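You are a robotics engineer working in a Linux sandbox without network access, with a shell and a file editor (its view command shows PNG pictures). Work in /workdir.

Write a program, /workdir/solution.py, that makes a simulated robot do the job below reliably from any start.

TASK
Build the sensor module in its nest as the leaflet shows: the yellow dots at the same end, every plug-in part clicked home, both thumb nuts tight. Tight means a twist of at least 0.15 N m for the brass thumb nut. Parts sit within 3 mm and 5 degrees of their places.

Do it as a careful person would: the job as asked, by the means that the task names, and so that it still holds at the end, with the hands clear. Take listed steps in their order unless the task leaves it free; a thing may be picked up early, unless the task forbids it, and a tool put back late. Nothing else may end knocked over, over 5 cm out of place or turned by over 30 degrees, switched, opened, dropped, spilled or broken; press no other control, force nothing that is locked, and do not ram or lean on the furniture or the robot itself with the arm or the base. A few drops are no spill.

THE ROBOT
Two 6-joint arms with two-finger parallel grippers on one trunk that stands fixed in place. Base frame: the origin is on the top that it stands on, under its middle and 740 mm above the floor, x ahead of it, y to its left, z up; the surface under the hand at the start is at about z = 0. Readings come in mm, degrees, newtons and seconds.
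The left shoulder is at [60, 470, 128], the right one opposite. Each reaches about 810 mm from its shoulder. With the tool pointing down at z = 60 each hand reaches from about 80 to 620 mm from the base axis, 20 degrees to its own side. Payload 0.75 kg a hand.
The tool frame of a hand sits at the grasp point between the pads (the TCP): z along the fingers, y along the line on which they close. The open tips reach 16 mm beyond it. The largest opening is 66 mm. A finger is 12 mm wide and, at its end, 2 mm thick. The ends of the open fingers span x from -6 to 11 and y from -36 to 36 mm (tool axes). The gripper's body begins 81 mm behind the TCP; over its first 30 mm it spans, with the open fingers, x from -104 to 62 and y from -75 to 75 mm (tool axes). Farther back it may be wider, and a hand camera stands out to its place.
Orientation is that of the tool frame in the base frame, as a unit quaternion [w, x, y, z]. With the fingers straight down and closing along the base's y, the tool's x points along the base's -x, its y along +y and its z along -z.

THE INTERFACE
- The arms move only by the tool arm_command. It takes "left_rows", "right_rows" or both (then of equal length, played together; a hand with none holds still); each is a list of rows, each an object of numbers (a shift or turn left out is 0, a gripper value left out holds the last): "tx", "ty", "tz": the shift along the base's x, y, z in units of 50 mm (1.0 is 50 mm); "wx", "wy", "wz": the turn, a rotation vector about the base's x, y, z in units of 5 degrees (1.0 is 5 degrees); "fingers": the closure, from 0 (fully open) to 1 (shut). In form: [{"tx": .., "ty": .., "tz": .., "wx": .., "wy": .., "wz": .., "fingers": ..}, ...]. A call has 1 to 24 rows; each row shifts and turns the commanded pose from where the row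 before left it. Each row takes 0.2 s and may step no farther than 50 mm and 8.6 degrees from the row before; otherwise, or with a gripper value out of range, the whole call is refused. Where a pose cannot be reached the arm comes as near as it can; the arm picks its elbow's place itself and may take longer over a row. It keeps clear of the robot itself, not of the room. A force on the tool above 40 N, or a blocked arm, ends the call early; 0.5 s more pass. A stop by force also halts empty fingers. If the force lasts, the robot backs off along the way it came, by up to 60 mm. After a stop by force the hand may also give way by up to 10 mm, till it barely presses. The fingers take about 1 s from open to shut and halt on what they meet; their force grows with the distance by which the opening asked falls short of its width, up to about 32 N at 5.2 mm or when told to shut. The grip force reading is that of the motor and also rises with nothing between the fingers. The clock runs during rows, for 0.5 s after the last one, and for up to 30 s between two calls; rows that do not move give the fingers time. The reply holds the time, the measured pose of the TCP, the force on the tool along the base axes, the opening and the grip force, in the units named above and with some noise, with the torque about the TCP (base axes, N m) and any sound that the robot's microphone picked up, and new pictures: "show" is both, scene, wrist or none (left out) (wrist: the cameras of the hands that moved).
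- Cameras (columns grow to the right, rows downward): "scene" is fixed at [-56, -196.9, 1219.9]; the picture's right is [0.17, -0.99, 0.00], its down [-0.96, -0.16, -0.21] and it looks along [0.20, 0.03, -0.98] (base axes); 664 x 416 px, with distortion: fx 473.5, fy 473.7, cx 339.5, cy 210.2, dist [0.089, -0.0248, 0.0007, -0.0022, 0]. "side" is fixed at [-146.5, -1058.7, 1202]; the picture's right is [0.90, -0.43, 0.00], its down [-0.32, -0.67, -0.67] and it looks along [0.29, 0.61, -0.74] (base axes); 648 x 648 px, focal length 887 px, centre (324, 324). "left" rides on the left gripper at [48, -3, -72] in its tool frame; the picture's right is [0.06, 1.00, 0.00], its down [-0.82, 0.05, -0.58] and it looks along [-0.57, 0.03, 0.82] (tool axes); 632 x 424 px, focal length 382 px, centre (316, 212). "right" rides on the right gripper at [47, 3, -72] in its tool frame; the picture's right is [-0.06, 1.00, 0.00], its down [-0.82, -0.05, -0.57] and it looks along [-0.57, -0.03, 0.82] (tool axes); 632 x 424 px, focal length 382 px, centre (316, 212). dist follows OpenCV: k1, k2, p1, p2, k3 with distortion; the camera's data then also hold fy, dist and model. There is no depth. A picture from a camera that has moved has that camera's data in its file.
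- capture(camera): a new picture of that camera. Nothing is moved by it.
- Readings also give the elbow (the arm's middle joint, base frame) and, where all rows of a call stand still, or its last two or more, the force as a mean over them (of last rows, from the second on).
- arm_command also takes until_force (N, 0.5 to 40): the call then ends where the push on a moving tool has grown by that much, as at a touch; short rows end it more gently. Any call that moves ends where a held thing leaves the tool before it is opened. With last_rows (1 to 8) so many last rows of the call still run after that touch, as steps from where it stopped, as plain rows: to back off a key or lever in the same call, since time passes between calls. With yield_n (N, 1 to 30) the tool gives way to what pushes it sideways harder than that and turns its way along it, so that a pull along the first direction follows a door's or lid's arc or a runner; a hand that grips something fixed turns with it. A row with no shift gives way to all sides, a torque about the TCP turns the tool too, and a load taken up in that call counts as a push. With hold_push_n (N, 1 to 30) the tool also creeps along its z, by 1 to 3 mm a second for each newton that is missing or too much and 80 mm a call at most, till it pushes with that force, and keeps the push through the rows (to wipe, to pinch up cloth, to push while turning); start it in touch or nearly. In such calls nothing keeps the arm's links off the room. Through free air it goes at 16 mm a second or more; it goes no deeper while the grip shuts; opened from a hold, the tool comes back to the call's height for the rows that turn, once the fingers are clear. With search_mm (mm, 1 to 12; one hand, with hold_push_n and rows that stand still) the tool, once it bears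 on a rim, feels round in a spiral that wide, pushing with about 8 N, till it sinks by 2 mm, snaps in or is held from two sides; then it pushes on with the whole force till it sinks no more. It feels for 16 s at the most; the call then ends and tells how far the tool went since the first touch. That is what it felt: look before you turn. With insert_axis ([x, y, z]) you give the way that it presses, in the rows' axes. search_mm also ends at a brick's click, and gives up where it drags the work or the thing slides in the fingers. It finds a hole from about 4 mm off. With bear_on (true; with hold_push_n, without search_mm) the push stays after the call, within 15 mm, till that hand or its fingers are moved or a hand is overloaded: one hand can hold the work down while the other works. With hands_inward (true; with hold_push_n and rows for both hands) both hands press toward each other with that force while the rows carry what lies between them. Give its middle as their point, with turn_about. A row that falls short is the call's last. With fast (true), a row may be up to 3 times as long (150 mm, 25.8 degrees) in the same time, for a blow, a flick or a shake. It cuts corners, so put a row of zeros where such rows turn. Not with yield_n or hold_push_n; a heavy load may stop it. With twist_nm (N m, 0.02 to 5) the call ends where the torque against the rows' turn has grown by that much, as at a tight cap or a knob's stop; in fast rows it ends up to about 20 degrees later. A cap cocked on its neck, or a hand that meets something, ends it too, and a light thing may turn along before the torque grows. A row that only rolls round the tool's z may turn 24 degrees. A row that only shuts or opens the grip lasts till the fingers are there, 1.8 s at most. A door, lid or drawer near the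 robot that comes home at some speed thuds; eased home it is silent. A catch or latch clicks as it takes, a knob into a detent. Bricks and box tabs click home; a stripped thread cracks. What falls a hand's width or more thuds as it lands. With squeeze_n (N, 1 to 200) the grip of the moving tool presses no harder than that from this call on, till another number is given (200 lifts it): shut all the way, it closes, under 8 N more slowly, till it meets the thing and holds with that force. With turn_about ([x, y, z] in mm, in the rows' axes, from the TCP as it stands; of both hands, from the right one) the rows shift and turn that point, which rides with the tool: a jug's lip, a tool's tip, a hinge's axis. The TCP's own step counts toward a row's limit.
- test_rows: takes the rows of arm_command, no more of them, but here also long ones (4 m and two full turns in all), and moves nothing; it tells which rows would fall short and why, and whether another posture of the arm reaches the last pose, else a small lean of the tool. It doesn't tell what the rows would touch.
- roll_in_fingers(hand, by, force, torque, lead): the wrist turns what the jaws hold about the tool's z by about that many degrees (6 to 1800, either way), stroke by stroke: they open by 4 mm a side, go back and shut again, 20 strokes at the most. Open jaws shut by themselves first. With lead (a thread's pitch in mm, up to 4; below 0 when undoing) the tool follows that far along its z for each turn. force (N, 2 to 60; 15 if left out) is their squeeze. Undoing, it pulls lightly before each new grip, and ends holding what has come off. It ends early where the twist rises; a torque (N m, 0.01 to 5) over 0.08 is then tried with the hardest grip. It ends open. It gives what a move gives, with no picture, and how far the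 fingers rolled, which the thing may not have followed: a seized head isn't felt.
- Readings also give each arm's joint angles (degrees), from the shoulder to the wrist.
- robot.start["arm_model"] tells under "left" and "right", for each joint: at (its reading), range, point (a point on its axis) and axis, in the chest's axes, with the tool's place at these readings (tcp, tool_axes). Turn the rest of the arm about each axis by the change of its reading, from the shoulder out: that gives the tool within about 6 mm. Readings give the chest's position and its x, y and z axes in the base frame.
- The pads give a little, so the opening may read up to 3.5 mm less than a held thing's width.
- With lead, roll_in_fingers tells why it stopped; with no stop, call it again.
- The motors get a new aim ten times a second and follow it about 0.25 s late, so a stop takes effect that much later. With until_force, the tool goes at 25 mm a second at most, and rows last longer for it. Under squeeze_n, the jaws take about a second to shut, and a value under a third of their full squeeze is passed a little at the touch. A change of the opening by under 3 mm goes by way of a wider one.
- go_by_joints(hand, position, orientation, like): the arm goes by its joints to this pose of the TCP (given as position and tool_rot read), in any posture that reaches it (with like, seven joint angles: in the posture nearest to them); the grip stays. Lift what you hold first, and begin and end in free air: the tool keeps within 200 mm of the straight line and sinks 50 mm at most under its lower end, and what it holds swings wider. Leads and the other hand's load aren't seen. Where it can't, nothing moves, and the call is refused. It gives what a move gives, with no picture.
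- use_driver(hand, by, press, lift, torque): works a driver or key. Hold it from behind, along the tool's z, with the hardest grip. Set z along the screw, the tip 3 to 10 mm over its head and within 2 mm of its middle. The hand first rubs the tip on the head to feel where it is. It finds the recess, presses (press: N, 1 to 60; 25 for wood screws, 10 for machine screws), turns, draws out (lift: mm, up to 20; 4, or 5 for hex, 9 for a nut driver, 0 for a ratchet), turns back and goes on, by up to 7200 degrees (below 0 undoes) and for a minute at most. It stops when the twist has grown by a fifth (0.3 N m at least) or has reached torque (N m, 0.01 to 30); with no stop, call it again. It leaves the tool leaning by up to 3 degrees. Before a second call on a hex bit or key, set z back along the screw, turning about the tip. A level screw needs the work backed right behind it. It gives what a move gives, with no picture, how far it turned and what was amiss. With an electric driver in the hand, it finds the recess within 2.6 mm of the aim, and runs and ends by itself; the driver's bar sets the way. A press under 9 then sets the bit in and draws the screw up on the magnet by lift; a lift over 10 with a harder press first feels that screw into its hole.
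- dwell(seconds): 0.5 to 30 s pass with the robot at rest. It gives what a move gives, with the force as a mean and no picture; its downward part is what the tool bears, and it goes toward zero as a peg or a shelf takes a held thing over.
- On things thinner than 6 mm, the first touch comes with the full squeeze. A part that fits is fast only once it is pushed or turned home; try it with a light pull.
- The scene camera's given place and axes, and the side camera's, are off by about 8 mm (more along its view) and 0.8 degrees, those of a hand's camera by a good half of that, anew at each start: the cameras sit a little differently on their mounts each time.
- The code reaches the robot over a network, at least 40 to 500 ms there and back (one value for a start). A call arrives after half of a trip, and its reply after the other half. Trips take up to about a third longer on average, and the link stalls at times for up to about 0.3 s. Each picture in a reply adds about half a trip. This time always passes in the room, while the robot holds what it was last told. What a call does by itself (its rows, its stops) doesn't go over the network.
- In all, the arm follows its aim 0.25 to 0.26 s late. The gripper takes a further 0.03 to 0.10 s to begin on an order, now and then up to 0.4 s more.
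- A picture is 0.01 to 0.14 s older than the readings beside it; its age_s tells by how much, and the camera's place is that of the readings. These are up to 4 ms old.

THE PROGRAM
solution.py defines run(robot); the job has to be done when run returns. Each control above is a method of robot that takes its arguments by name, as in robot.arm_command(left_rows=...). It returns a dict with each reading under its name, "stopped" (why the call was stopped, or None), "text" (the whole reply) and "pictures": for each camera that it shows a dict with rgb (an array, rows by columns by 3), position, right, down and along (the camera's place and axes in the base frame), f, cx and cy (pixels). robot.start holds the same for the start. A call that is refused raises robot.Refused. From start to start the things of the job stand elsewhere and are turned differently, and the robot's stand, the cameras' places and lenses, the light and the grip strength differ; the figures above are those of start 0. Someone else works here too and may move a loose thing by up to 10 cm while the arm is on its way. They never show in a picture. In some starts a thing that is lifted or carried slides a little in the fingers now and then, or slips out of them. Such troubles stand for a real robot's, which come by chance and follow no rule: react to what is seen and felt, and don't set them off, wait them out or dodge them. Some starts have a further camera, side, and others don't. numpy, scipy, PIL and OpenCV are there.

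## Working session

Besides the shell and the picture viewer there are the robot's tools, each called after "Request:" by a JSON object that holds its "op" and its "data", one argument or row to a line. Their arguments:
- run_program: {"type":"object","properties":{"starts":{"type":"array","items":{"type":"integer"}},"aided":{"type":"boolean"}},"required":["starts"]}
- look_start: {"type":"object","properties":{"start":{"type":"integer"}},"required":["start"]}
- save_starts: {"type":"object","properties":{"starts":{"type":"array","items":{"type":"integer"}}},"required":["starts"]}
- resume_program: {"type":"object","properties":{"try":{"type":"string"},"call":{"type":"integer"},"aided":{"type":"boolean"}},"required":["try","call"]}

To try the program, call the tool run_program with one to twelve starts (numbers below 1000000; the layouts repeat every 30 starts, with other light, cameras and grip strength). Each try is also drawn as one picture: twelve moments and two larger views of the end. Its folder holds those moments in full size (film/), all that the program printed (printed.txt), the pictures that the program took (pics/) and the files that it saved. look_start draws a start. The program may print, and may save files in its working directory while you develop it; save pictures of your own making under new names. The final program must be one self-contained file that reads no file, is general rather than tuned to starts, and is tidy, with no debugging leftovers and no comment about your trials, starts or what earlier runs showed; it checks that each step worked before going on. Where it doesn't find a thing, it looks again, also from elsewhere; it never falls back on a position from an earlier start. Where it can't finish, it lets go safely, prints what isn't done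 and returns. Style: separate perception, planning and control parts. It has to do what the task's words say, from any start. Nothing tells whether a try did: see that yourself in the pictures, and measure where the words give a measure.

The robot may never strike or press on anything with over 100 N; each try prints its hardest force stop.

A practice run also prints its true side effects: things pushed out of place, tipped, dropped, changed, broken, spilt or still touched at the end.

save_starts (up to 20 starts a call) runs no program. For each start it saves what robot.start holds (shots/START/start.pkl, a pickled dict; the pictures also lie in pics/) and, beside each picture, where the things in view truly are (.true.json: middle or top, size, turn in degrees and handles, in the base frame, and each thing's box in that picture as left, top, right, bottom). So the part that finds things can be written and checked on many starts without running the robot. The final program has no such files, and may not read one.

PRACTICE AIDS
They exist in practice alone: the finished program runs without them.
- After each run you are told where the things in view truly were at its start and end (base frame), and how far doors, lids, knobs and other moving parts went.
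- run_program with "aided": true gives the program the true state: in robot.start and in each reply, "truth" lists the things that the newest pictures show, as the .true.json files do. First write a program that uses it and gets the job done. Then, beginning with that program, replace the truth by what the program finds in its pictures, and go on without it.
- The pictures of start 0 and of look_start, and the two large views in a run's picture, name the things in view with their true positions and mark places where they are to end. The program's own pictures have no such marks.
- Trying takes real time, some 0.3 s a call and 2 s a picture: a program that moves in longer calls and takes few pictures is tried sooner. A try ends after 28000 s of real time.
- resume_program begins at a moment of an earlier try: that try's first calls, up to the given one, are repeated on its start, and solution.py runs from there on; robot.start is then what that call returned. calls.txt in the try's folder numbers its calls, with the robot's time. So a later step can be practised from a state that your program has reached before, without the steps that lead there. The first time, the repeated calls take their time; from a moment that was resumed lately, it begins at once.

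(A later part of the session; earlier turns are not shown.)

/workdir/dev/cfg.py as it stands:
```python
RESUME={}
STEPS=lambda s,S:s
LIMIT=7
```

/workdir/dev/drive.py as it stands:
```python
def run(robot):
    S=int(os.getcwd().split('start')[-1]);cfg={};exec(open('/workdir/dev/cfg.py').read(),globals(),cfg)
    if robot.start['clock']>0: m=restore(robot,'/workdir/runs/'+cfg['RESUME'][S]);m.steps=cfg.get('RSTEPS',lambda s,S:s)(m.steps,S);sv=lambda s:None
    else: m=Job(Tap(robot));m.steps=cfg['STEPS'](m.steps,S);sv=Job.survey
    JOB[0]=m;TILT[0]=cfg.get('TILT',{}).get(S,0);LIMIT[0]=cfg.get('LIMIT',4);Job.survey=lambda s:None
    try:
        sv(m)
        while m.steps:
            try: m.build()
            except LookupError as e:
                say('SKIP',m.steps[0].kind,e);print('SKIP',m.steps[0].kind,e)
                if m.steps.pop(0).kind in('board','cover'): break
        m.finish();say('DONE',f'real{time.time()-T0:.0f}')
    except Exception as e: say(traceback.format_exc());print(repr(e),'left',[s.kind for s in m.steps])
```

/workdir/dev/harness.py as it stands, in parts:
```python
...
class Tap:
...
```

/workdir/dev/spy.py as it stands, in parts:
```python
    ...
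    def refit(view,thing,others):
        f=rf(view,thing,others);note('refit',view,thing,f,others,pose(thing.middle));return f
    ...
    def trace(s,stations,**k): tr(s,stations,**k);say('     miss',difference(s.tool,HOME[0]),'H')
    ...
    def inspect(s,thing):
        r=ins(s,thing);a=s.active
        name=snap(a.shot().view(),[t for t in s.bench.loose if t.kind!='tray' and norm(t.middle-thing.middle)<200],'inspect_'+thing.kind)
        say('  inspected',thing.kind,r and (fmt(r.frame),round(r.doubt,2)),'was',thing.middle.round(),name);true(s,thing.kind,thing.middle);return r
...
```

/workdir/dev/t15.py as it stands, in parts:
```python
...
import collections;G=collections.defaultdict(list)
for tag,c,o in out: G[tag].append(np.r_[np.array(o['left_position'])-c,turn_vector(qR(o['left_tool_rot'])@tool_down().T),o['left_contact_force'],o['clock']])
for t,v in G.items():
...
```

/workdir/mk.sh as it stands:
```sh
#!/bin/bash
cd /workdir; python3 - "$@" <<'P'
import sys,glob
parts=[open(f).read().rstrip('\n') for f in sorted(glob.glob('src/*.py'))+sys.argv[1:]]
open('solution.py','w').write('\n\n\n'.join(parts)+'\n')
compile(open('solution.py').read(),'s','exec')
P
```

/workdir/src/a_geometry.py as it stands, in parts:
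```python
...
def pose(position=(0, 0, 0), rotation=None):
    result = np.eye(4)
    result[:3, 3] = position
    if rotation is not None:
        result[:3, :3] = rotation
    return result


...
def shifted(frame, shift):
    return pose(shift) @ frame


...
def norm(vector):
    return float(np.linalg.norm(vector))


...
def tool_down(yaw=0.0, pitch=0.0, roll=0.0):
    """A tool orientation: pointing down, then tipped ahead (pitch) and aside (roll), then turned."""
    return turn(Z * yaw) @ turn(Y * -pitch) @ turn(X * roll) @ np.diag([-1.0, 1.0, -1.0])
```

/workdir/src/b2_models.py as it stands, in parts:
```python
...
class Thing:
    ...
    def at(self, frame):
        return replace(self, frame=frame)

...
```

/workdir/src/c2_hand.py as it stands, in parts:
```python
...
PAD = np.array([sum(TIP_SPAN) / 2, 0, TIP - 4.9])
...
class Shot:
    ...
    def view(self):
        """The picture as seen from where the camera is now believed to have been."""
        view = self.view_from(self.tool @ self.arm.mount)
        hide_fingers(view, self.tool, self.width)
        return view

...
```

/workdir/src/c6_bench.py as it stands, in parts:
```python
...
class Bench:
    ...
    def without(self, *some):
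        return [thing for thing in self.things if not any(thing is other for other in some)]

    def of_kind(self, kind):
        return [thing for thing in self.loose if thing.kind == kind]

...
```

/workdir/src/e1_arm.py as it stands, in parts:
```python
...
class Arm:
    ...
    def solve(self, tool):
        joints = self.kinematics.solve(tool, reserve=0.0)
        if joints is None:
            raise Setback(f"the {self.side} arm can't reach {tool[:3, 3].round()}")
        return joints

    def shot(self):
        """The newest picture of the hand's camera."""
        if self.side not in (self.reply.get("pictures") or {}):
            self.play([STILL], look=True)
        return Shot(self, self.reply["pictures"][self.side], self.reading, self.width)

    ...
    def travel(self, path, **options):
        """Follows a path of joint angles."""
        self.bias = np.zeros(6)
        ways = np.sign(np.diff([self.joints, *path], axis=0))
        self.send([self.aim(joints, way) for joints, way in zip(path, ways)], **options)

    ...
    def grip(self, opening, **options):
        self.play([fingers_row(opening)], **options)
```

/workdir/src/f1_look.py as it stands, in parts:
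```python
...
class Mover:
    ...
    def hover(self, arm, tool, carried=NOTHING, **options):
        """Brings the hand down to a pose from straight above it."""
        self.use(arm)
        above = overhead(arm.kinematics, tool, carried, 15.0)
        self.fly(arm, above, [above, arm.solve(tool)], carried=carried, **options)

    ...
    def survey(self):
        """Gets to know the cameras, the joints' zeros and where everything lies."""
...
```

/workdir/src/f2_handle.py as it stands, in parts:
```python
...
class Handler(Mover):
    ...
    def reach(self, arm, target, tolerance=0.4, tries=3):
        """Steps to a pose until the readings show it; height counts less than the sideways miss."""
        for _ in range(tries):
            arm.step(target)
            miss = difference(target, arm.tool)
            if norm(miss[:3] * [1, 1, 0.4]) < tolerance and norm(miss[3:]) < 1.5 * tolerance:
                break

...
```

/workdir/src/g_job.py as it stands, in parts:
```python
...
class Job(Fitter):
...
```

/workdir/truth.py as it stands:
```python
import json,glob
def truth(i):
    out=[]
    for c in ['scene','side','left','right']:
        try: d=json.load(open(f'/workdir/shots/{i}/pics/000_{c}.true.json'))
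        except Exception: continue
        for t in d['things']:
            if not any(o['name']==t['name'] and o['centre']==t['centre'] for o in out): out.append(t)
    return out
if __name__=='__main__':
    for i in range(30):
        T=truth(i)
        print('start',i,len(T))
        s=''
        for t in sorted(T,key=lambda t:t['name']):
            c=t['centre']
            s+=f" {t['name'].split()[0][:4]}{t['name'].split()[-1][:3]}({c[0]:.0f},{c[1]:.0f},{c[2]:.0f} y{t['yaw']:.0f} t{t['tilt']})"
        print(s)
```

```bash
cd /workdir; for s in 2 32 62 92; do cat runs/026_start$s/printed.txt | cut -c1-230; done; ls runs/026_start2 | head -20; python3 - <<'P'
from truth import truth
for t in truth(2): print(t['name'],t['centre'],t['yaw'],t['tilt'],t['foot_top_z'],t['size'])
P
```

```text
0 closed [237.2 201.3  31.3] w 10.9 [('spa', [239.0, 209.0, 16.0], 1, 0.0), ('red', [240.0, 155.0, 25.0], 0, -90.0)]
0 twist 45 2 [239.  203.8  31.2] w 10.6 [('spa', [239.0, 209.0, 16.0], 1, 0.0), ('red', [240.0, 155.0, 25.0], 0, -90.0)]
0 twist -45 4 [235.1 203.7  31.1] w 10.6 [('spa', [239.0, 209.0, 16.0], 1, 0.0), ('red', [240.0, 155.0, 25.0], 0, -90.0)]
0 twist 45 6 [237.2 206.   31.6] w 10.6 [('spa', [238.0, 210.0, 16.0], 1, 0.0), ('red', [238.0, 156.0, 25.0], 0, -90.0)]
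0 twist -45 8 [232.6 204.4  32.1] w 10.6 [('spa', [238.0, 211.0, 16.0], 1, -1.0), ('red', [238.0, 157.0, 25.0], 0, -91.0)]
0 twist 0 10 [234.1 205.2  33.4] w 10.9 [('spa', [235.0, 213.0, 17.0], 1, -1.0), ('red', [235.0, 160.0, 25.0], 0, -91.0)]
0 lift [235.4 204.   43.7] w 10.9 [('spa', [237.0, 212.0, 27.0], 3, -1.0), ('red', [237.0, 158.0, 35.0], 3, -91.0)]
1 closed [236.4 201.3  31.1] w 10.9 [('spa', [238.0, 208.0, 16.0], 1, 0.0), ('red', [239.0, 155.0, 25.0], 0, -90.0)]
1 rock 12 2 [239.2 202.5  32.3] w 11.5 [('spa', [239.0, 210.0, 16.0], 1, 0.0), ('red', [239.0, 156.0, 25.0], 0, -90.0)]
1 rock -12 3 [233.8 202.2  32.2] w 11.8 [('spa', [239.0, 210.0, 16.0], 1, 0.0), ('red', [239.0, 156.0, 25.0], 0, -90.0)]
1 rock 24 5 [243.2 205.2  33.2] w 12.3 [('spa', [239.0, 213.0, 16.0], 2, -1.0), ('red', [239.0, 159.0, 25.0], 0, -91.0)]
1 rock -24 7 [233.  209.3  33.2] w 12.6 [('spa', [241.0, 217.0, 16.0], 1, -2.0), ('red', [240.0, 163.0, 25.0], 0, -91.0)]
1 rock 0 10 [235.3 206.3  38.7] w 10.6 [('spa', [237.0, 214.0, 18.0], 1, -1.0), ('red', [237.0, 160.0, 26.0], 1, -91.0)]
1 lift [234.8 206.5  45. ] w 10.6 [('spa', [237.0, 214.0, 24.0], 3, -1.0), ('red', [237.0, 160.0, 32.0], 3, -91.0)]
2 closed [241.  205.6  28.3] w 12.9 [('spa', [239.0, 209.0, 16.0], 1, 0.0), ('red', [240.0, 156.0, 25.0], 0, -90.0)]
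2 rock 12 2 [241.5 208.8  28.6] w 13.0 [('spa', [239.0, 209.0, 16.0], 1, 0.0), ('red', [240.0, 156.0, 25.0], 0, -90.0)]
2 rock -12 3 [239.9 204.   33.2] w 14.1 [('spa', [238.0, 210.0, 20.0], 2, -1.0), ('red', [238.0, 156.0, 26.0], 2, -91.0)]
2 rock 24 5 [239.8 213.   30.5] w 13.3 [('spa', [238.0, 210.0, 16.0], 2, 0.0), ('red', [239.0, 156.0, 25.0], 0, -90.0)]
2 rock -24 7 [240.7 200.   36.5] w 12.3 [('spa', [240.0, 208.0, 20.0], 1, -1.0), ('red', [241.0, 154.0, 28.0], 1, -91.0)]
2 rock 0 10 [241.3 204.5  37. ] w 10.7 [('spa', [241.0, 207.0, 16.0], 1, -1.0), ('red', [242.0, 153.0, 25.0], 0, -91.0)]
2 lift [241.2 208.   45.3] w 10.7 [('spa', [241.0, 210.0, 24.0], 2, -1.0), ('red', [241.0, 156.0, 32.0], 3, -91.0)]
3 closed [238.4 201.   31.4] w 10.9 [('spa', [239.0, 208.0, 16.0], 1, 0.0), ('red', [240.0, 155.0, 25.0], 0, -90.0)]
press at [268.32 127.2    8.  ] [238.31 151.19   0.  ] 0.017274044246366305
the right arm stopped: stopped in row 1 (right hand): the force on the tool passed its limit at 47 N (the readings are from after the stop) (hand on the other arm); the commanded pose is now the measured one
calls.txt
film
film.png
log.txt
pics
printed.txt
shots
solution.py
v001_inspect_tray.jpg
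v002_inspect_spacer.jpg
v003_refit_spacer.jpg
circuit board [47.0, -293.0, 5.0] 24.0 0 [0.0, 9.0] [180.0, 46.0, 9.0]
clear cover [374.0, -397.0, 28.0] -93.0 0 [0.0, 55.0] [296.0, 58.0, 55.0]
spacer [71.0, 68.0, 7.0] 140.0 0 [0.0, 14.0] [12.0, 11.0, 14.0]
spacer [239.0, 208.0, 16.0] 0.0 1 [9.0, 23.0] [12.0, 11.0, 14.0]
spacer [231.0, 113.0, 6.0] 3.0 90 [-2.0, 14.0] [12.0, 11.0, 14.0]
spacer [166.0, 231.0, 7.0] 40.0 0 [0.0, 14.0] [12.0, 11.0, 14.0]
terminal plug [367.0, 289.0, 20.0] 148.0 0 [8.0, 31.0] [13.0, 28.0, 23.0]
blade fuse [331.0, 408.0, 5.0] -10.0 90 [0.0, 9.0] [9.0, 26.0, 25.0]
blade fuse [365.0, -1.0, 5.0] 73.0 90 [0.0, 9.0] [9.0, 26.0, 25.0]
relay [181.0, 383.0, 16.0] 19.0 0 [0.0, 31.0] [14.0, 28.0, 31.0]
red sensor card [240.0, 155.0, 25.0] -90.0 0 [9.0, 40.0] [7.0, 28.0, 31.0]
blue sensor card [300.0, 305.0, 25.0] -90.0 0 [9.0, 40.0] [7.0, 28.0, 31.0]
yellow sensor card [240.0, 255.0, 25.0] -90.0 0 [9.0, 40.0] [7.0, 28.0, 31.0]
terminal plug [355.0, 224.0, 20.0] -169.0 0 [8.0, 31.0] [13.0, 28.0, 23.0]
brass thumb nut [482.0, 275.0, 8.0] 168.0 0 [0.0, 16.0] [24.0, 24.0, 16.0]
brass thumb nut [394.0, 234.0, 16.0] 113.0 0 [8.0, 24.0] [24.0, 24.0, 16.0]
```

```bash
cd /workdir; cat > dev/exp_w2.py <<'P'
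_run=run
def run(robot):
    S=int(os.getcwd().split('start')[-1])
    if S%30!=2: return _run(robot)
    m=Job(Tap(robot));JOB[0]=m;m.survey()
    t=m.inspect(min(m.bench.of_kind('spacer'),key=lambda t:norm(t.middle-[239,208,16])));arm=m.arms[0]
    def report(tag):
        T=m.robot.last.get('truth',[]);print(tag,arm.tool[:3,3].round(1),'w',arm.width,m.robot.last['left_contact_force'],[(x['name'][:3],x['centre'],x['tilt'],x['yaw'],x['foot_top_z']) for x in T if norm(np.array(x['centre'][:2])-[240,205])<20])
    tool=pose(t.middle*[1,1,0]+Z*(8+8.6),tool_down(-90))@pose(-PAD)
    m.hover(arm,shifted(tool,Z*25),opening=26,rest=1,look=True)
    f=refit(arm.shot().view(),t,m.bench.without(t));tool=shifted(tool,(t.at(f.frame).middle-t.middle)*[1,1,0])
    top=shifted(tool,Z*11.3)
    try:
        m.reach(arm,shifted(top,Z*6));arm.grip(5.0,look=True);m.reach(arm,shifted(top,Z*2));report('above')
        for F in (2,5,9,13,17,22,28,34):
            arm.trace([(shifted(top,-Z*1),F)]*2,rest=20,look=True);report(f'press {F}')
        arm.travel([arm.solve(shifted(tool,Z*40))],stride=6,rest=1,look=True);report('lift')
    except Setback as e: print(e)
P
./mk.sh dev/harness.py dev/spy.py dev/drive.py dev/exp_w2.py && cp -r src bak/src09
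```

```text
(no output)
```

Request:
{"op": "run_program", "data": {
  "starts": [2,13,20,26,16,17,21,28,5,6,7],
  "aided": true
}}

```text
start 2: the program ran to its end; ended at 133 s after 46 calls; force stops 0; side effects: none; picture: runs/030_start2/film.png
truly, at the start (base frame, mm): circuit board middle [47.0, -293.0, 5.0], turned 24.0 degrees; clear cover middle [374.0, -397.0, 28.0], turned -93.0 degrees; spacer middle [71.0, 68.0, 7.0], turned 140.0 degrees; spacer middle [239.0, 208.0, 16.0], turned 0.0 degrees; spacer middle [231.0, 113.0, 6.0], turned 3.0 degrees; spacer middle [166.0, 231.0, 7.0], turned 40.0 degrees; terminal plug middle [367.0, 289.0, 20.0], turned 148.0 degrees; blade fuse middle [331.0, 408.0, 5.0], turned -10.0 degrees; blade fuse middle [365.0, -1.0, 5.0], turned 73.0 degrees; relay middle [181.0, 383.0, 16.0], turned 19.0 degrees; red sensor card middle [240.0, 155.0, 25.0], turned -90.0 degrees; blue sensor card middle [300.0, 305.0, 25.0], turned -90.0 degrees; yellow sensor card middle [240.0, 255.0, 25.0], turned -90.0 degrees; terminal plug middle [355.0, 224.0, 20.0], turned -169.0 degrees; brass thumb nut middle [482.0, 275.0, 8.0], turned 168.0 degrees; brass thumb nut middle [394.0, 234.0, 16.0], turned 113.0 degrees
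truly, at the end (base frame, mm): circuit board middle [47.0, -293.0, 5.0], turned 24.0 degrees; clear cover middle [374.0, -397.0, 28.0], turned -93.0 degrees; spacer middle [71.0, 68.0, 7.0], turned 140.0 degrees; spacer middle [238.0, 209.0, 15.0], turned -1.0 degrees; spacer middle [231.0, 113.0, 6.0], turned 3.0 degrees; spacer middle [166.0, 231.0, 7.0], turned 40.0 degrees; terminal plug middle [367.0, 289.0, 20.0], turned 148.0 degrees; blade fuse middle [331.0, 408.0, 5.0], turned -10.0 degrees; blade fuse middle [365.0, -1.0, 5.0], turned 73.0 degrees; relay middle [181.0, 383.0, 16.0], turned 19.0 degrees; red sensor card middle [239.0, 156.0, 25.0], turned -90.0 degrees; blue sensor card middle [300.0, 306.0, 25.0], turned -90.0 degrees; yellow sensor card middle [240.0, 256.0, 25.0], turned -90.0 degrees; terminal plug middle [355.0, 224.0, 20.0], turned -169.0 degrees; brass thumb nut middle [482.0, 275.0, 8.0], turned 168.0 degrees; brass thumb nut middle [394.0, 234.0, 16.0], turned 113.0 degrees
above [237.6 203.2  40.1] w 6.1 [-5.1, 10.9, 0.7] [('spa', [239.0, 208.0, 16.0], 1, 0.0, [9.0, 23.0])]
press 2 [238.  201.9  39. ] w 6.1 [1.8, -2.0, 11.9] [('spa', [239.0, 208.0, 16.0], 1, 0.0, [9.0, 23.0])]
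press 5 [237.9 201.9  39. ] w 6.1 [2.7, -0.8, 14.8] [('spa', [239.0, 208.0, 16.0], 1, 0.0, [9.0, 23.0])]
press 9 [237.8 201.9  38.8] w 6.1 [2.6, -2.7, 18.0] [('spa', [239.0, 208.0, 16.0], 1, 0.0, [9.0, 23.0])]
press 13 [237.9 201.9  38.8] w 6.1 [-3.3, 6.3, 12.5] [('spa', [239.0, 208.0, 16.0], 1, 0.0, [9.0, 23.0])]
press 17 [237.9 201.9  38.6] w 6.1 [5.1, -7.7, 24.8] [('spa', [239.0, 208.0, 16.0], 1, 0.0, [9.0, 23.0])]
press 22 [237.8 201.9  38.4] w 6.1 [-2.5, 2.4, 21.6] [('spa', [239.0, 208.0, 16.0], 1, 0.0, [8.0, 23.0])]
press 28 [237.8 202.4  38.3] w 6.1 [3.3, -7.4, 30.8] [('spa', [239.0, 209.0, 15.0], 1, 0.0, [8.0, 22.0])]
press 34 [237.5 202.5  38. ] w 6.1 [3.4, -2.4, 34.4] [('spa', [238.0, 209.0, 15.0], 1, 0.0, [8.0, 22.0])]
lift [236.3 203.5  66.8] w 6.1 [-1.8, 1.4, -10.5] [('spa', [238.0, 209.0, 15.0], 1, -1.0, [8.0, 22.0])]

start 13: the program ran to its end; ended at 1346 s after 534 calls; force stops 0; side effects: none; picture: runs/030_start13/film.png
truly, at the start (base frame, mm): circuit board middle [95.0, -150.0, 5.0], turned 11.0 degrees; clear cover middle [465.0, -288.0, 28.0], turned -68.0 degrees; spacer middle [347.0, 602.0, 7.0], turned 74.0 degrees; spacer middle [577.0, 403.0, 7.0], turned 95.0 degrees; spacer middle [374.0, 195.0, 7.0], turned -116.0 degrees; spacer middle [178.0, 551.0, 7.0], turned -77.0 degrees; terminal plug middle [261.0, 597.0, 12.0], turned -152.0 degrees; blade fuse middle [549.0, 480.0, 5.0], turned 143.0 degrees; blade fuse middle [384.0, 114.0, 5.0], turned -40.0 degrees; relay middle [371.0, 396.0, 24.0], turned -125.0 degrees; red sensor card middle [235.0, 346.0, 25.0], turned -91.0 degrees; blue sensor card middle [298.0, 495.0, 25.0], turned -91.0 degrees; yellow sensor card middle [237.0, 446.0, 25.0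], turned -91.0 degrees; terminal plug middle [363.0, 440.0, 20.0], turned 59.0 degrees; brass thumb nut middle [440.0, 586.0, 8.0], turned -36.0 degrees; brass thumb nut middle [535.0, 420.0, 8.0], turned -94.0 degrees
truly, at the end (base frame, mm): circuit board middle [129.0, 85.0, 5.0], turned -1.0 degrees; clear cover middle [271.0, 100.0, 56.0], turned -90.0 degrees; spacer middle [286.0, 183.0, 35.0], turned 38.0 degrees; spacer middle [285.0, 18.0, 35.0], turned -123.0 degrees; spacer middle [255.0, 18.0, 35.0], turned 144.0 degrees; spacer middle [256.0, 183.0, 35.0], turned 159.0 degrees; terminal plug middle [101.0, -55.0, 12.0], turned 179.0 degrees; blade fuse middle [81.0, 86.0, 19.0], turned -1.0 degrees; blade fuse middle [101.0, 85.0, 16.0], turned -1.0 degrees; relay middle [120.0, 85.0, 19.0], turned -1.0 degrees; red sensor card middle [139.0, 85.0, 20.0], turned -2.0 degrees; blue sensor card middle [158.0, 84.0, 19.0], turned 179.0 degrees; yellow sensor card middle [176.0, 83.0, 19.0], turned -2.0 degrees; terminal plug middle [154.0, 4.0, 12.0], turned 0.0 degrees; brass thumb nut middle [271.0, 233.0, 41.0], turned -144.0 degrees; brass thumb nut middle [270.0, -31.0, 41.0], turned -101.0 degrees
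fuse: the place of the fuse isn't seen
SKIP fuse no fuse is to be seen
plug: the place of the plug isn't seen
plug: the place of the plug isn't seen
plug: the place of the plug isn't seen
SKIP plug skip
plug: the place of the plug isn't seen
plug: the place of the plug isn't seen
plug: the place of the plug isn't seen
SKIP plug skip

start 20: the program ran to its end; ended at 1168 s after 548 calls; force stops 0; side effects: none; picture: runs/030_start20/film.png
truly, at the start (base frame, mm): circuit board middle [320.0, -208.0, 8.0], turned -65.0 degrees; clear cover middle [431.0, -488.0, 28.0], turned 59.0 degrees; spacer middle [137.0, 128.0, 15.0], turned -91.0 degrees; spacer middle [64.0, 90.0, 7.0], turned -136.0 degrees; spacer middle [385.0, -11.0, 7.0], turned -13.0 degrees; spacer middle [338.0, 12.0, 7.0], turned 38.0 degrees; terminal plug middle [221.0, 295.0, 20.0], turned -19.0 degrees; blade fuse middle [269.0, 331.0, 13.0], turned -78.0 degrees; blade fuse middle [144.0, 367.0, 5.0], turned -172.0 degrees; relay middle [343.0, 109.0, 16.0], turned -13.0 degrees; red sensor card middle [116.0, 160.0, 25.0], turned -94.0 degrees; blue sensor card middle [186.0, 306.0, 25.0], turned -94.0 degrees; yellow sensor card middle [123.0, 260.0, 25.0], turned -94.0 degrees; terminal plug middle [221.0, 173.0, 20.0], turned -54.0 degrees; brass thumb nut middle [496.0, 184.0, 8.0], turned -19.0 degrees; brass thumb nut middle [324.0, 63.0, 8.0], turned 0.0 degrees
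truly, at the end (base frame, mm): circuit board middle [219.0, -151.0, 47.0], turned -90.0 degrees; clear cover middle [219.0, -152.0, 56.0], turned -90.0 degrees; spacer middle [204.0, -234.0, 35.0], turned -126.0 degrees; spacer middle [234.0, -234.0, 35.0], turned 45.0 degrees; spacer middle [204.0, -68.0, 35.0], turned -67.0 degrees; spacer middle [234.0, -68.0, 35.0], turned -170.0 degrees; terminal plug middle [218.0, -84.0, 57.0], turned 90.0 degrees; relay middle [219.0, -141.0, 62.0], turned 90.0 degrees; red sensor card middle [218.0, -160.0, 61.0], turned 90.0 degrees; blue sensor card middle [219.0, -179.0, 61.0], turned 90.0 degrees; yellow sensor card middle [219.0, -198.0, 62.0], turned 90.0 degrees; terminal plug middle [219.0, -217.0, 57.0], turned 90.0 degrees; brass thumb nut middle [90.0, -88.0, 8.0], turned -134.0 degrees; brass thumb nut middle [219.0, -19.0, 41.0], turned 99.0 degrees; board rest middle [200.0, -480.0, 7.0], turned -90.0 degrees; leaflet middle [340.0, -241.0, 79.0], turned -65.0 degrees
fuse: the fuse has shifted too far in the fingers
nut: the left arm stopped: stopped in row 12 (left hand): the arm was blocked (hand on something outside); the commanded pose is now the measured one
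nut: the place of the nut isn't seen
nut: the place of the nut isn't seen
SKIP nut skip

start 26: the program ran to its end; ended at 1090 s after 443 calls; force stops 0; side effects: none; picture: runs/030_start26/film.png
truly, at the start (base frame, mm): circuit board middle [110.0, -247.0, 5.0], turned -73.0 degrees; clear cover middle [515.0, -345.0, 28.0], turned 136.0 degrees; spacer middle [92.0, 318.0, 7.0], turned 56.0 degrees; spacer middle [274.0, 502.0, 7.0], turned -22.0 degrees; spacer middle [486.0, 470.0, 7.0], turned 52.0 degrees; spacer middle [414.0, 316.0, 15.0], turned -97.0 degrees; terminal plug middle [321.0, 332.0, 20.0], turned 16.0 degrees; blade fuse middle [46.0, 98.0, 5.0], turned 78.0 degrees; blade fuse middle [550.0, 268.0, 5.0], turned -29.0 degrees; relay middle [423.0, 64.0, 16.0], turned -26.0 degrees; red sensor card middle [240.0, 255.0, 25.0], turned -90.0 degrees; blue sensor card middle [300.0, 405.0, 25.0], turned -90.0 degrees; yellow sensor card middle [240.0, 355.0, 25.0], turned -90.0 degrees; terminal plug middle [372.0, 189.0, 7.0], turned -129.0 degrees; brass thumb nut middle [563.0, 389.0, 8.0], turned -58.0 degrees; brass thumb nut middle [477.0, 305.0, 8.0], turned 47.0 degrees
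truly, at the end (base frame, mm): circuit board middle [270.0, 0.0, 47.0], turned -90.0 degrees; clear cover middle [271.0, 0.0, 55.0], turned -90.0 degrees; spacer middle [256.0, 83.0, 35.0], turned 48.0 degrees; spacer middle [255.0, -82.0, 35.0], turned -82.0 degrees; spacer middle [285.0, -82.0, 35.0], turned 143.0 degrees; spacer middle [286.0, 83.0, 35.0], turned 123.0 degrees; terminal plug middle [270.0, 67.0, 57.0], turned 89.0 degrees; blade fuse middle [270.0, 29.0, 58.0], turned -90.0 degrees; blade fuse middle [270.0, 48.0, 58.0], turned -90.0 degrees; relay middle [270.0, 10.0, 61.0], turned -90.0 degrees; red sensor card middle [269.0, -9.0, 61.0], turned 89.0 degrees; blue sensor card middle [269.0, -28.0, 61.0], turned 89.0 degrees; yellow sensor card middle [269.0, -47.0, 61.0], turned 89.0 degrees; terminal plug middle [269.0, -66.0, 57.0], turned -91.0 degrees; brass thumb nut middle [270.0, -131.0, 41.0], turned -78.0 degrees; brass thumb nut middle [271.0, 133.0, 41.0], turned -151.0 degrees
spacer: the spacer isn't where it was seen

start 16: the program ran to its end; ended at 1287 s after 475 calls; force stops 0; side effects: none; picture: runs/030_start16/film.png
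truly, at the start (base frame, mm): circuit board middle [67.0, -265.0, 12.0], turned 173.0 degrees; clear cover middle [449.0, -338.0, 28.0], turned 176.0 degrees; spacer middle [106.0, 149.0, 7.0], turned 70.0 degrees; spacer middle [514.0, 318.0, 7.0], turned -44.0 degrees; spacer middle [178.0, 152.0, 7.0], turned -95.0 degrees; spacer middle [395.0, 157.0, 7.0], turned 84.0 degrees; terminal plug middle [295.0, 401.0, 20.0], turned 117.0 degrees; blade fuse middle [359.0, 354.0, 10.0], turned -173.0 degrees; blade fuse middle [104.0, 62.0, 5.0], turned 44.0 degrees; relay middle [364.0, 49.0, 16.0], turned -69.0 degrees; red sensor card middle [180.0, 258.0, 25.0], turned -83.0 degrees; blue sensor card middle [221.0, 414.0, 25.0], turned -83.0 degrees; yellow sensor card middle [168.0, 358.0, 25.0], turned -83.0 degrees; terminal plug middle [311.0, 349.0, 20.0], turned -49.0 degrees; brass thumb nut middle [505.0, 271.0, 8.0], turned 113.0 degrees; brass thumb nut middle [422.0, 243.0, 8.0], turned 96.0 degrees
truly, at the end (base frame, mm): circuit board middle [269.0, 0.0, 47.0], turned -90.0 degrees; clear cover middle [269.0, 0.0, 55.0], turned -90.0 degrees; spacer middle [285.0, 83.0, 35.0], turned 15.0 degrees; spacer middle [284.0, -83.0, 35.0], turned 22.0 degrees; spacer middle [256.0, 83.0, 35.0], turned 164.0 degrees; spacer middle [254.0, -82.0, 35.0], turned 156.0 degrees; terminal plug middle [269.0, -66.0, 57.0], turned -90.0 degrees; blade fuse middle [269.0, 48.0, 58.0], turned -90.0 degrees; blade fuse middle [269.0, 29.0, 58.0], turned -90.0 degrees; relay middle [269.0, 10.0, 61.0], turned 90.0 degrees; red sensor card middle [269.0, -9.0, 61.0], turned 89.0 degrees; blue sensor card middle [269.0, -28.0, 61.0], turned 90.0 degrees; yellow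 sensor card middle [270.0, -47.0, 61.0], turned 90.0 degrees; terminal plug middle [270.0, 67.0, 57.0], turned -91.0 degrees; brass thumb nut middle [271.0, 133.0, 41.0], turned 20.0 degrees; brass thumb nut middle [269.0, -131.0, 41.0], turned 155.0 degrees
board: the right arm stopped: out of reach
board: the right arm stopped: out of reach
fuse: no grasp brings the fuse to its place
nut: the left arm stopped: stopped in row 22 (left hand): the held thing left the tool; the commanded pose is now the measured one

start 17: the program ran to its end; ended at 1202 s after 481 calls; force stops 0; side effects: none; picture: runs/030_start17/film.png
truly, at the start (base frame, mm): circuit board middle [78.0, -281.0, 15.0], turned -24.0 degrees; clear cover middle [390.0, -314.0, 28.0], turned -90.0 degrees; spacer middle [392.0, -61.0, 7.0], turned 89.0 degrees; spacer middle [367.0, 271.0, 15.0], turned -70.0 degrees; spacer middle [142.0, -167.0, 7.0], turned 119.0 degrees; spacer middle [223.0, 172.0, 15.0], turned -22.0 degrees; terminal plug middle [347.0, 416.0, 12.0], turned 17.0 degrees; blade fuse middle [354.0, -74.0, 5.0], turned 107.0 degrees; blade fuse middle [179.0, 222.0, 7.0], turned 2.0 degrees; relay middle [446.0, 67.0, 16.0], turned -62.0 degrees; red sensor card middle [215.0, 141.0, 25.0], turned -92.0 degrees; blue sensor card middle [281.0, 288.0, 25.0], turned -92.0 degrees; yellow sensor card middle [219.0, 240.0, 25.0], turned -92.0 degrees; terminal plug middle [277.0, 188.0, 21.0], turned -92.0 degrees; brass thumb nut middle [463.0, 257.0, 8.0], turned 118.0 degrees; brass thumb nut middle [353.0, 126.0, 16.0], turned 90.0 degrees
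truly, at the end (base frame, mm): circuit board middle [269.0, -100.0, 47.0], turned -90.0 degrees; clear cover middle [270.0, -100.0, 55.0], turned 90.0 degrees; spacer middle [256.0, -16.0, 35.0], turned 177.0 degrees; spacer middle [255.0, -182.0, 35.0], turned -162.0 degrees; spacer middle [286.0, -17.0, 35.0], turned 50.0 degrees; spacer middle [285.0, -182.0, 35.0], turned -151.0 degrees; terminal plug middle [269.0, -166.0, 57.0], turned -90.0 degrees; blade fuse middle [269.0, -71.0, 58.0], turned -90.0 degrees; blade fuse middle [270.0, -52.0, 58.0], turned -90.0 degrees; relay middle [270.0, -90.0, 61.0], turned -90.0 degrees; red sensor card middle [269.0, -109.0, 61.0], turned 89.0 degrees; blue sensor card middle [270.0, -128.0, 62.0], turned -90.0 degrees; yellow sensor card middle [269.0, -147.0, 61.0], turned -90.0 degrees; terminal plug middle [269.0, -33.0, 57.0], turned -91.0 degrees; brass thumb nut middle [271.0, 33.0, 41.0], turned -13.0 degrees; brass thumb nut middle [269.0, -231.0, 41.0], turned 120.0 degrees
yellow card: the yellow card has shifted too far in the fingers
nut: the right arm stopped: stopped in row 22 (right hand): the held thing left the tool; the commanded pose is now the measured one

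start 21: the program ran to its end; ended at 1013 s after 419 calls; force stops 1, the hardest at 40 N; side effects: none; picture: runs/030_start21/film.png
truly, at the start (base frame, mm): circuit board middle [173.0, -326.0, 7.0], turned 170.0 degrees; clear cover middle [400.0, -236.0, 28.0], turned -76.0 degrees; spacer middle [103.0, 316.0, 7.0], turned -108.0 degrees; spacer middle [350.0, 488.0, 7.0], turned 86.0 degrees; spacer middle [103.0, 39.0, 7.0], turned 95.0 degrees; spacer middle [274.0, 240.0, 15.0], turned -175.0 degrees; terminal plug middle [190.0, 351.0, 12.0], turned -93.0 degrees; blade fuse middle [322.0, 451.0, 7.0], turned -79.0 degrees; blade fuse middle [517.0, 308.0, 5.0], turned -109.0 degrees; relay middle [343.0, 298.0, 24.0], turned 78.0 degrees; red sensor card middle [240.0, 255.0, 25.0], turned -90.0 degrees; blue sensor card middle [300.0, 405.0, 25.0], turned -90.0 degrees; yellow sensor card middle [240.0, 355.0, 25.0], turned -90.0 degrees; terminal plug middle [190.0, 219.0, 12.0], turned -116.0 degrees; brass thumb nut middle [403.0, 415.0, 16.0], turned 105.0 degrees; brass thumb nut middle [388.0, 238.0, 16.0], turned -153.0 degrees
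truly, at the end (base frame, mm): circuit board middle [270.0, 0.0, 47.0], turned -90.0 degrees; clear cover middle [270.0, 0.0, 55.0], turned 89.0 degrees; spacer middle [255.0, -82.0, 35.0], turned 108.0 degrees; spacer middle [285.0, -82.0, 35.0], turned -170.0 degrees; spacer middle [256.0, 84.0, 35.0], turned 21.0 degrees; spacer middle [286.0, 84.0, 35.0], turned 92.0 degrees; terminal plug middle [271.0, 67.0, 57.0], turned 89.0 degrees; blade fuse middle [271.0, 29.0, 58.0], turned -90.0 degrees; blade fuse middle [271.0, 48.0, 58.0], turned -90.0 degrees; relay middle [271.0, 10.0, 61.0], turned 90.0 degrees; red sensor card middle [270.0, -9.0, 61.0], turned 89.0 degrees; blue sensor card middle [270.0, -28.0, 61.0], turned 90.0 degrees; yellow sensor card middle [270.0, -47.0, 61.0], turned 90.0 degrees; terminal plug middle [270.0, -66.0, 57.0], turned 90.0 degrees; brass thumb nut middle [269.0, -131.0, 41.0], turned -71.0 degrees; brass thumb nut middle [271.0, 133.0, 41.0], turned 146.0 degrees
nut: the left arm stopped: stopped in row 22 (left hand): the force on the tool passed its limit at 40 N (the readings are from after the stop); the commanded pose is now the measured one

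start 28: the program ran to its end; ended at 263 s after 121 calls; force stops 0; side effects: none; picture: runs/030_start28/film.png
truly, at the start (base frame, mm): circuit board middle [279.0, -353.0, 17.0], turned -2.0 degrees; clear cover middle [451.0, -507.0, 28.0], turned 86.0 degrees; spacer middle [410.0, 74.0, 7.0], turned 175.0 degrees; spacer middle [409.0, 280.0, 15.0], turned -13.0 degrees; spacer middle [178.0, 2.0, 7.0], turned 170.0 degrees; spacer middle [432.0, -73.0, 7.0], turned -49.0 degrees; terminal plug middle [244.0, 381.0, 12.0], turned 123.0 degrees; blade fuse middle [139.0, 176.0, 5.0], turned 77.0 degrees; blade fuse middle [361.0, -135.0, 5.0], turned 109.0 degrees; relay middle [440.0, 6.0, 16.0], turned 112.0 degrees; red sensor card middle [240.0, 155.0, 25.0], turned -90.0 degrees; blue sensor card middle [300.0, 305.0, 25.0], turned -90.0 degrees; yellow sensor card middle [240.0, 255.0, 25.0], turned -90.0 degrees; terminal plug middle [82.0, 129.0, 12.0], turned -30.0 degrees; brass thumb nut middle [409.0, 239.0, 16.0], turned -36.0 degrees; brass thumb nut middle [396.0, 185.0, 16.0], turned -90.0 degrees
truly, at the end (base frame, mm): circuit board middle [253.0, -381.0, 15.0], turned -2.0 degrees; clear cover middle [451.0, -507.0, 28.0], turned 86.0 degrees; spacer middle [286.0, -17.0, 35.0], turned 82.0 degrees; spacer middle [286.0, -183.0, 35.0], turned -102.0 degrees; spacer middle [256.0, -16.0, 35.0], turned 96.0 degrees; spacer middle [256.0, -183.0, 35.0], turned -89.0 degrees; terminal plug middle [244.0, 381.0, 12.0], turned 123.0 degrees; blade fuse middle [139.0, 176.0, 5.0], turned 77.0 degrees; blade fuse middle [361.0, -135.0, 5.0], turned 109.0 degrees; relay middle [440.0, 6.0, 16.0], turned 112.0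 degrees; red sensor card middle [240.0, 155.0, 25.0], turned -90.0 degrees; blue sensor card middle [300.0, 305.0, 25.0], turned -90.0 degrees; yellow sensor card middle [240.0, 255.0, 25.0], turned -90.0 degrees; terminal plug middle [82.0, 129.0, 12.0], turned -30.0 degrees; brass thumb nut middle [409.0, 239.0, 16.0], turned -36.0 degrees; brass thumb nut middle [396.0, 185.0, 16.0], turned -90.0 degrees
board: the right arm stopped: stopped in row 8 (right hand): the held thing left the tool; the commanded pose is now the measured one
board: no grasp brings the board to its place
board: no grasp brings the board to its place
SKIP board skip

start 5: the program ran to its end; ended at 1180 s after 496 calls; force stops 0; side effects: none; picture: runs/030_start5/film.png
truly, at the start (base frame, mm): circuit board middle [100.0, -292.0, 14.0], turned -161.0 degrees; clear cover middle [480.0, -366.0, 28.0], turned -175.0 degrees; spacer middle [432.0, 390.0, 6.0], turned -93.0 degrees; spacer middle [80.0, 226.0, 7.0], turned -130.0 degrees; spacer middle [384.0, -65.0, 7.0], turned -112.0 degrees; spacer middle [253.0, 492.0, 7.0], turned 59.0 degrees; terminal plug middle [382.0, 470.0, 7.0], turned 101.0 degrees; blade fuse middle [210.0, 486.0, 5.0], turned 5.0 degrees; blade fuse middle [469.0, 52.0, 5.0], turned -33.0 degrees; relay middle [310.0, 471.0, 7.0], turned 65.0 degrees; red sensor card middle [240.0, 255.0, 25.0], turned -90.0 degrees; blue sensor card middle [300.0, 405.0, 25.0], turned -90.0 degrees; yellow sensor card middle [240.0, 355.0, 25.0], turned -90.0 degrees; terminal plug middle [300.0, 305.0, 21.0], turned -90.0 degrees; brass thumb nut middle [477.0, 342.0, 8.0], turned 101.0 degrees; brass thumb nut middle [575.0, 223.0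, 8.0], turned -47.0 degrees
truly, at the end (base frame, mm): circuit board middle [270.0, 1.0, 47.0], turned -91.0 degrees; clear cover middle [271.0, 0.0, 55.0], turned 90.0 degrees; spacer middle [284.0, -83.0, 35.0], turned 136.0 degrees; spacer middle [256.0, 84.0, 35.0], turned 86.0 degrees; spacer middle [254.0, -82.0, 35.0], turned 163.0 degrees; spacer middle [286.0, 83.0, 35.0], turned -22.0 degrees; terminal plug middle [270.0, 67.0, 57.0], turned -91.0 degrees; blade fuse middle [270.0, 29.0, 58.0], turned -91.0 degrees; blade fuse middle [270.0, 48.0, 58.0], turned -91.0 degrees; relay middle [270.0, 10.0, 61.0], turned -90.0 degrees; red sensor card middle [270.0, -9.0, 61.0], turned 89.0 degrees; blue sensor card middle [269.0, -28.0, 62.0], turned 89.0 degrees; yellow sensor card middle [270.0, -47.0, 61.0], turned 89.0 degrees; terminal plug middle [269.0, -66.0, 57.0], turned 89.0 degrees; brass thumb nut middle [271.0, 133.0, 41.0], turned 142.0 degrees; brass thumb nut middle [269.0, -131.0, 41.0], turned -172.0 degrees
nut: the nut has shifted too far in the fingers

start 6: the program ran to its end; ended at 1129 s after 488 calls; force stops 2, the hardest at 40 N; side effects: none; picture: runs/030_start6/film.png
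truly, at the start (base frame, mm): circuit board middle [104.0, -301.0, 5.0], turned -156.0 degrees; clear cover middle [411.0, -203.0, 28.0], turned -108.0 degrees; spacer middle [409.0, 191.0, 7.0], turned -46.0 degrees; spacer middle [373.0, 76.0, 7.0], turned 65.0 degrees; spacer middle [458.0, 74.0, 7.0], turned 149.0 degrees; spacer middle [418.0, 56.0, 7.0], turned 69.0 degrees; terminal plug middle [93.0, 338.0, 12.0], turned -88.0 degrees; blade fuse middle [470.0, 209.0, 5.0], turned 78.0 degrees; blade fuse middle [384.0, -15.0, 5.0], turned 131.0 degrees; relay middle [193.0, 506.0, 16.0], turned 83.0 degrees; red sensor card middle [240.0, 255.0, 25.0], turned -90.0 degrees; blue sensor card middle [300.0, 405.0, 25.0], turned -90.0 degrees; yellow sensor card middle [240.0, 355.0, 25.0], turned -90.0 degrees; terminal plug middle [91.0, 251.0, 12.0], turned -177.0 degrees; brass thumb nut middle [353.0, 439.0, 16.0], turned 157.0 degrees; brass thumb nut middle [387.0, 317.0, 16.0], turned 81.0 degrees
truly, at the end (base frame, mm): circuit board middle [269.0, 0.0, 47.0], turned -90.0 degrees; clear cover middle [270.0, 0.0, 55.0], turned 89.0 degrees; spacer middle [284.0, -82.0, 35.0], turned 110.0 degrees; spacer middle [256.0, 84.0, 35.0], turned 13.0 degrees; spacer middle [254.0, -82.0, 35.0], turned -163.0 degrees; spacer middle [285.0, 84.0, 35.0], turned 2.0 degrees; terminal plug middle [269.0, -66.0, 57.0], turned 90.0 degrees; blade fuse middle [270.0, 48.0, 58.0], turned -90.0 degrees; blade fuse middle [269.0, 29.0, 58.0], turned -90.0 degrees; relay middle [269.0, 10.0, 61.0], turned 90.0 degrees; red sensor card middle [269.0, -9.0, 61.0], turned 89.0 degrees; blue sensor card middle [269.0, -28.0, 61.0], turned 90.0 degrees; yellow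 sensor card middle [269.0, -47.0, 61.0], turned 89.0 degrees; terminal plug middle [270.0, 67.0, 57.0], turned -90.0 degrees; brass thumb nut middle [271.0, 133.0, 41.0], turned 100.0 degrees; brass thumb nut middle [269.0, -131.0, 41.0], turned 76.0 degrees
board: the right arm stopped: stopped in row 14 (right hand): the force on the tool passed its limit at 40 N (the readings are from after the stop); the commanded pose is now the measured one
board: the right arm stopped: stopped in row 14 (right hand): the force on the tool passed its limit at 40 N (the readings are from after the stop); the commanded pose is now the measured one
relay: the left arm stopped: out of reach
relay: the left arm stopped: out of reach
fuse: the fuse isn't where it was seen

start 7: the program ran to its end; ended at 1206 s after 506 calls; force stops 0; side effects: none; picture: runs/030_start7/film.png
truly, at the start (base frame, mm): circuit board middle [107.0, -205.0, 5.0], turned 100.0 degrees; clear cover middle [348.0, -303.0, 28.0], turned -91.0 degrees; spacer middle [158.0, 641.0, 7.0], turned -118.0 degrees; spacer middle [95.0, 346.0, 7.0], turned -66.0 degrees; spacer middle [231.0, 583.0, 7.0], turned -100.0 degrees; spacer middle [294.0, 564.0, 7.0], turned -123.0 degrees; terminal plug middle [366.0, 439.0, 20.0], turned -88.0 degrees; blade fuse middle [405.0, 242.0, 5.0], turned -43.0 degrees; blade fuse middle [390.0, 42.0, 5.0], turned 5.0 degrees; relay middle [150.0, 202.0, 16.0], turned -10.0 degrees; red sensor card middle [240.0, 355.0, 25.0], turned -90.0 degrees; blue sensor card middle [300.0, 505.0, 25.0], turned -90.0 degrees; yellow sensor card middle [240.0, 455.0, 25.0], turned -90.0 degrees; terminal plug middle [165.0, 278.0, 12.0], turned 29.0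 degrees; brass thumb nut middle [396.0, 475.0, 16.0], turned -90.0 degrees; brass thumb nut middle [440.0, 420.0, 12.0], turned -84.0 degrees
truly, at the end (base frame, mm): circuit board middle [270.0, 100.0, 47.0], turned -90.0 degrees; clear cover middle [269.0, 99.0, 56.0], turned -90.0 degrees; spacer middle [255.0, 183.0, 35.0], turned 81.0 degrees; spacer middle [255.0, 17.0, 35.0], turned -96.0 degrees; spacer middle [285.0, 17.0, 35.0], turned 156.0 degrees; spacer middle [285.0, 183.0, 35.0], turned 65.0 degrees; terminal plug middle [269.0, 33.0, 57.0], turned -90.0 degrees; blade fuse middle [269.0, 128.0, 59.0], turned -90.0 degrees; blade fuse middle [269.0, 147.0, 58.0], turned -90.0 degrees; relay middle [270.0, 109.0, 61.0], turned -90.0 degrees; red sensor card middle [270.0, 90.0, 61.0], turned 89.0 degrees; blue sensor card middle [269.0, 71.0, 61.0], turned 89.0 degrees; yellow sensor card middle [269.0, 52.0, 61.0], turned -91.0 degrees; terminal plug middle [270.0, 166.0, 57.0], turned -90.0 degrees; brass thumb nut middle [270.0, 232.0, 41.0], turned 15.0 degrees; brass thumb nut middle [270.0, -32.0, 41.0], turned -32.0 degrees
nut: the left arm stopped: stopped in row 8 (left hand): the held thing left the tool; the commanded pose is now the measured one
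nut: the nut doesn't get tight
nut: the nut doesn't get tight
SKIP nut skip
```

```bash
cd /workdir
n=$(grep -n "^SETBACK" runs/030_start13/log.txt | head -1 | cut -d: -f1); sed -n "$((n-48)),$((n+2))p" runs/030_start13/log.txt | grep -v "miss.*[0-9]\]$" | sed 's/arm_co //' | cut -c1-110
```

```text
  fit sight board sup0.49 n698 [ 0.2  0.4  1.6 -0.2 -0.1 -0.1] v062_sight_board.jpg
  fit lean_in_socket fuse sup0.49 n131 [ 0.2 -0.3 -0.4  1.5  0.5  0.2] v063_lean_in_socket_fuse.jpg
  LEAN 0.5
  TRUE [268.0, 130.0, 58.0] tilt 1 yaw -90.0 [45.0, 71.0]
CHECKPOINT 217 fuse
===== fuse t457 cpu52 real805 rss372
#218 t461.4 l r15  [508.4 457.7 145.4] w 65.9 F [-17.  -0.  -5.]  
  inspected fuse ('[558.8 474.5   4.2] tilt90.3 yaw-54.8', 0.21) was [548. 481.   4.] v064_inspect_fuse.jpg
  TRUE [549.0, 480.0, 5.0] tilt 90 yaw 143.0 [0.0, 9.0]
  plan left 0 48 final cost3.2+4.1 open40,40 tilt42,48 cpu0.0
#219 t466.0 l r17  [538.9 485.3  40.2] w 40.0 F [-0.  0.  4.]  
  fit refit fuse sup0.78 n153 [ 2.3 -0.6  0.2  0.7  1.1  0.7] v065_refit_fuse.jpg
#220 t467.2 l r2  [542.1 485.1  32.4] w 40.0 F [-12.  -2.   3.]  
     miss [-1.67  0.56  0.71 -0.07  0.26 -0.3 ]
#221 t468.3 l r2  [543.6 484.6  31.9] w 40.0 F [-5.  1.  5.]  
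#222 t469.4 l r2  [544.3 484.6  18.5] w 40.0 F [2. 2. 7.]  
#223 t470.4 l r1  [543.9 483.4  18.2] w 24.8 F [-3.  0.  6.]  
#224 t472.4 l r6  [541.8 485.9  47.9] w 24.8 F [ 2.  0. -9.]  
  follow l0.65
  fit hand fuse sup0.67 n165 [-0.2  0.1 -0.2 -0.  -0.2 -0.2] v066_hand_fuse.jpg
#225 t478.8 l r24  [268.5 163.9  84.5] w 24.8 F [ 2. -1.  6.]  
#226 t479.7 l r1  [268.8 163.7  83.3] w 24.8 F [3. 0. 7.]  
  follow l0.57
  fit sight board sup0.50 n453 [ 0.5  0.1  1.3 -0.2 -0.2  0. ] v067_sight_board.jpg
#227 t481.7 l r2  [268.  163.8  75.2] w 24.8 F [ 2. -0.  6.]  
#228 t482.8 l r2  [267.8 164.1  73.4] w 24.8 F [-9.  7.  1.]  
#229 t483.8 l r2  [267.8 163.6  73. ] w 24.8 F [-5.  6.  1.]  
#230 t485.3 l r4  [268.4 162.9  68.8] w 24.8 F [ 2. -1.  8.]  
     miss [-0.28 -0.64  3.58 -0.49 -0.34  0.05] H
#231 t490.0 l r20  [269.1 163.   68.3] w 24.8 F [3. 0. 8.]  
     miss [ 0.4  -0.54  3.08 -0.55 -0.35  0.28] H
  ENTER True [ 0.4 -0.5  3.1]
#232 t491.0 l r2  [269.  162.9  68.2] w 24.8 F [-1. -3.  3.]  
     miss [ 0.25 -0.62  3.   -0.   -0.43 -0.31] H
#233 t492.1 l r2  [268.7 164.5  66.9] w 25.0 F [  8. -12.   9.]  
     miss [-0.04  0.95  1.67  0.48 -0.78 -0.77] H
#234 t493.3 l r2  [268.5 166.7  64.6] w 25.0 F [ 8. -7. 13.]  
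     miss [-0.26  3.15 -0.63  1.09 -1.68 -1.54] H
#235 t494.4 l r2  [268.7 167.2  64.3] w 24.8 F [ 6. -9. -3.]  
#236 t496.0 l r5  [265.5 166.3  83.4] w 24.8 F [  2. -12. -12.]  
  follow l0.60 MOVED [0. 0. 6.]
  fit sight board sup0.09 n497 [-2.3 -1.7  0.9  0.1  0.1  0.1] v068_sight_board.jpg
SETBACK the place of the fuse isn't seen
  plan left 0 48 [71.5 88.   4.4] tilt90.0 yaw0.0 cost3.2+3.2 open40,40 tilt41,42 cpu2.5
#237 t505.2 l r24  [134.   91.4 129.4] w 24.8 F [-8. 10.  0.]  
```

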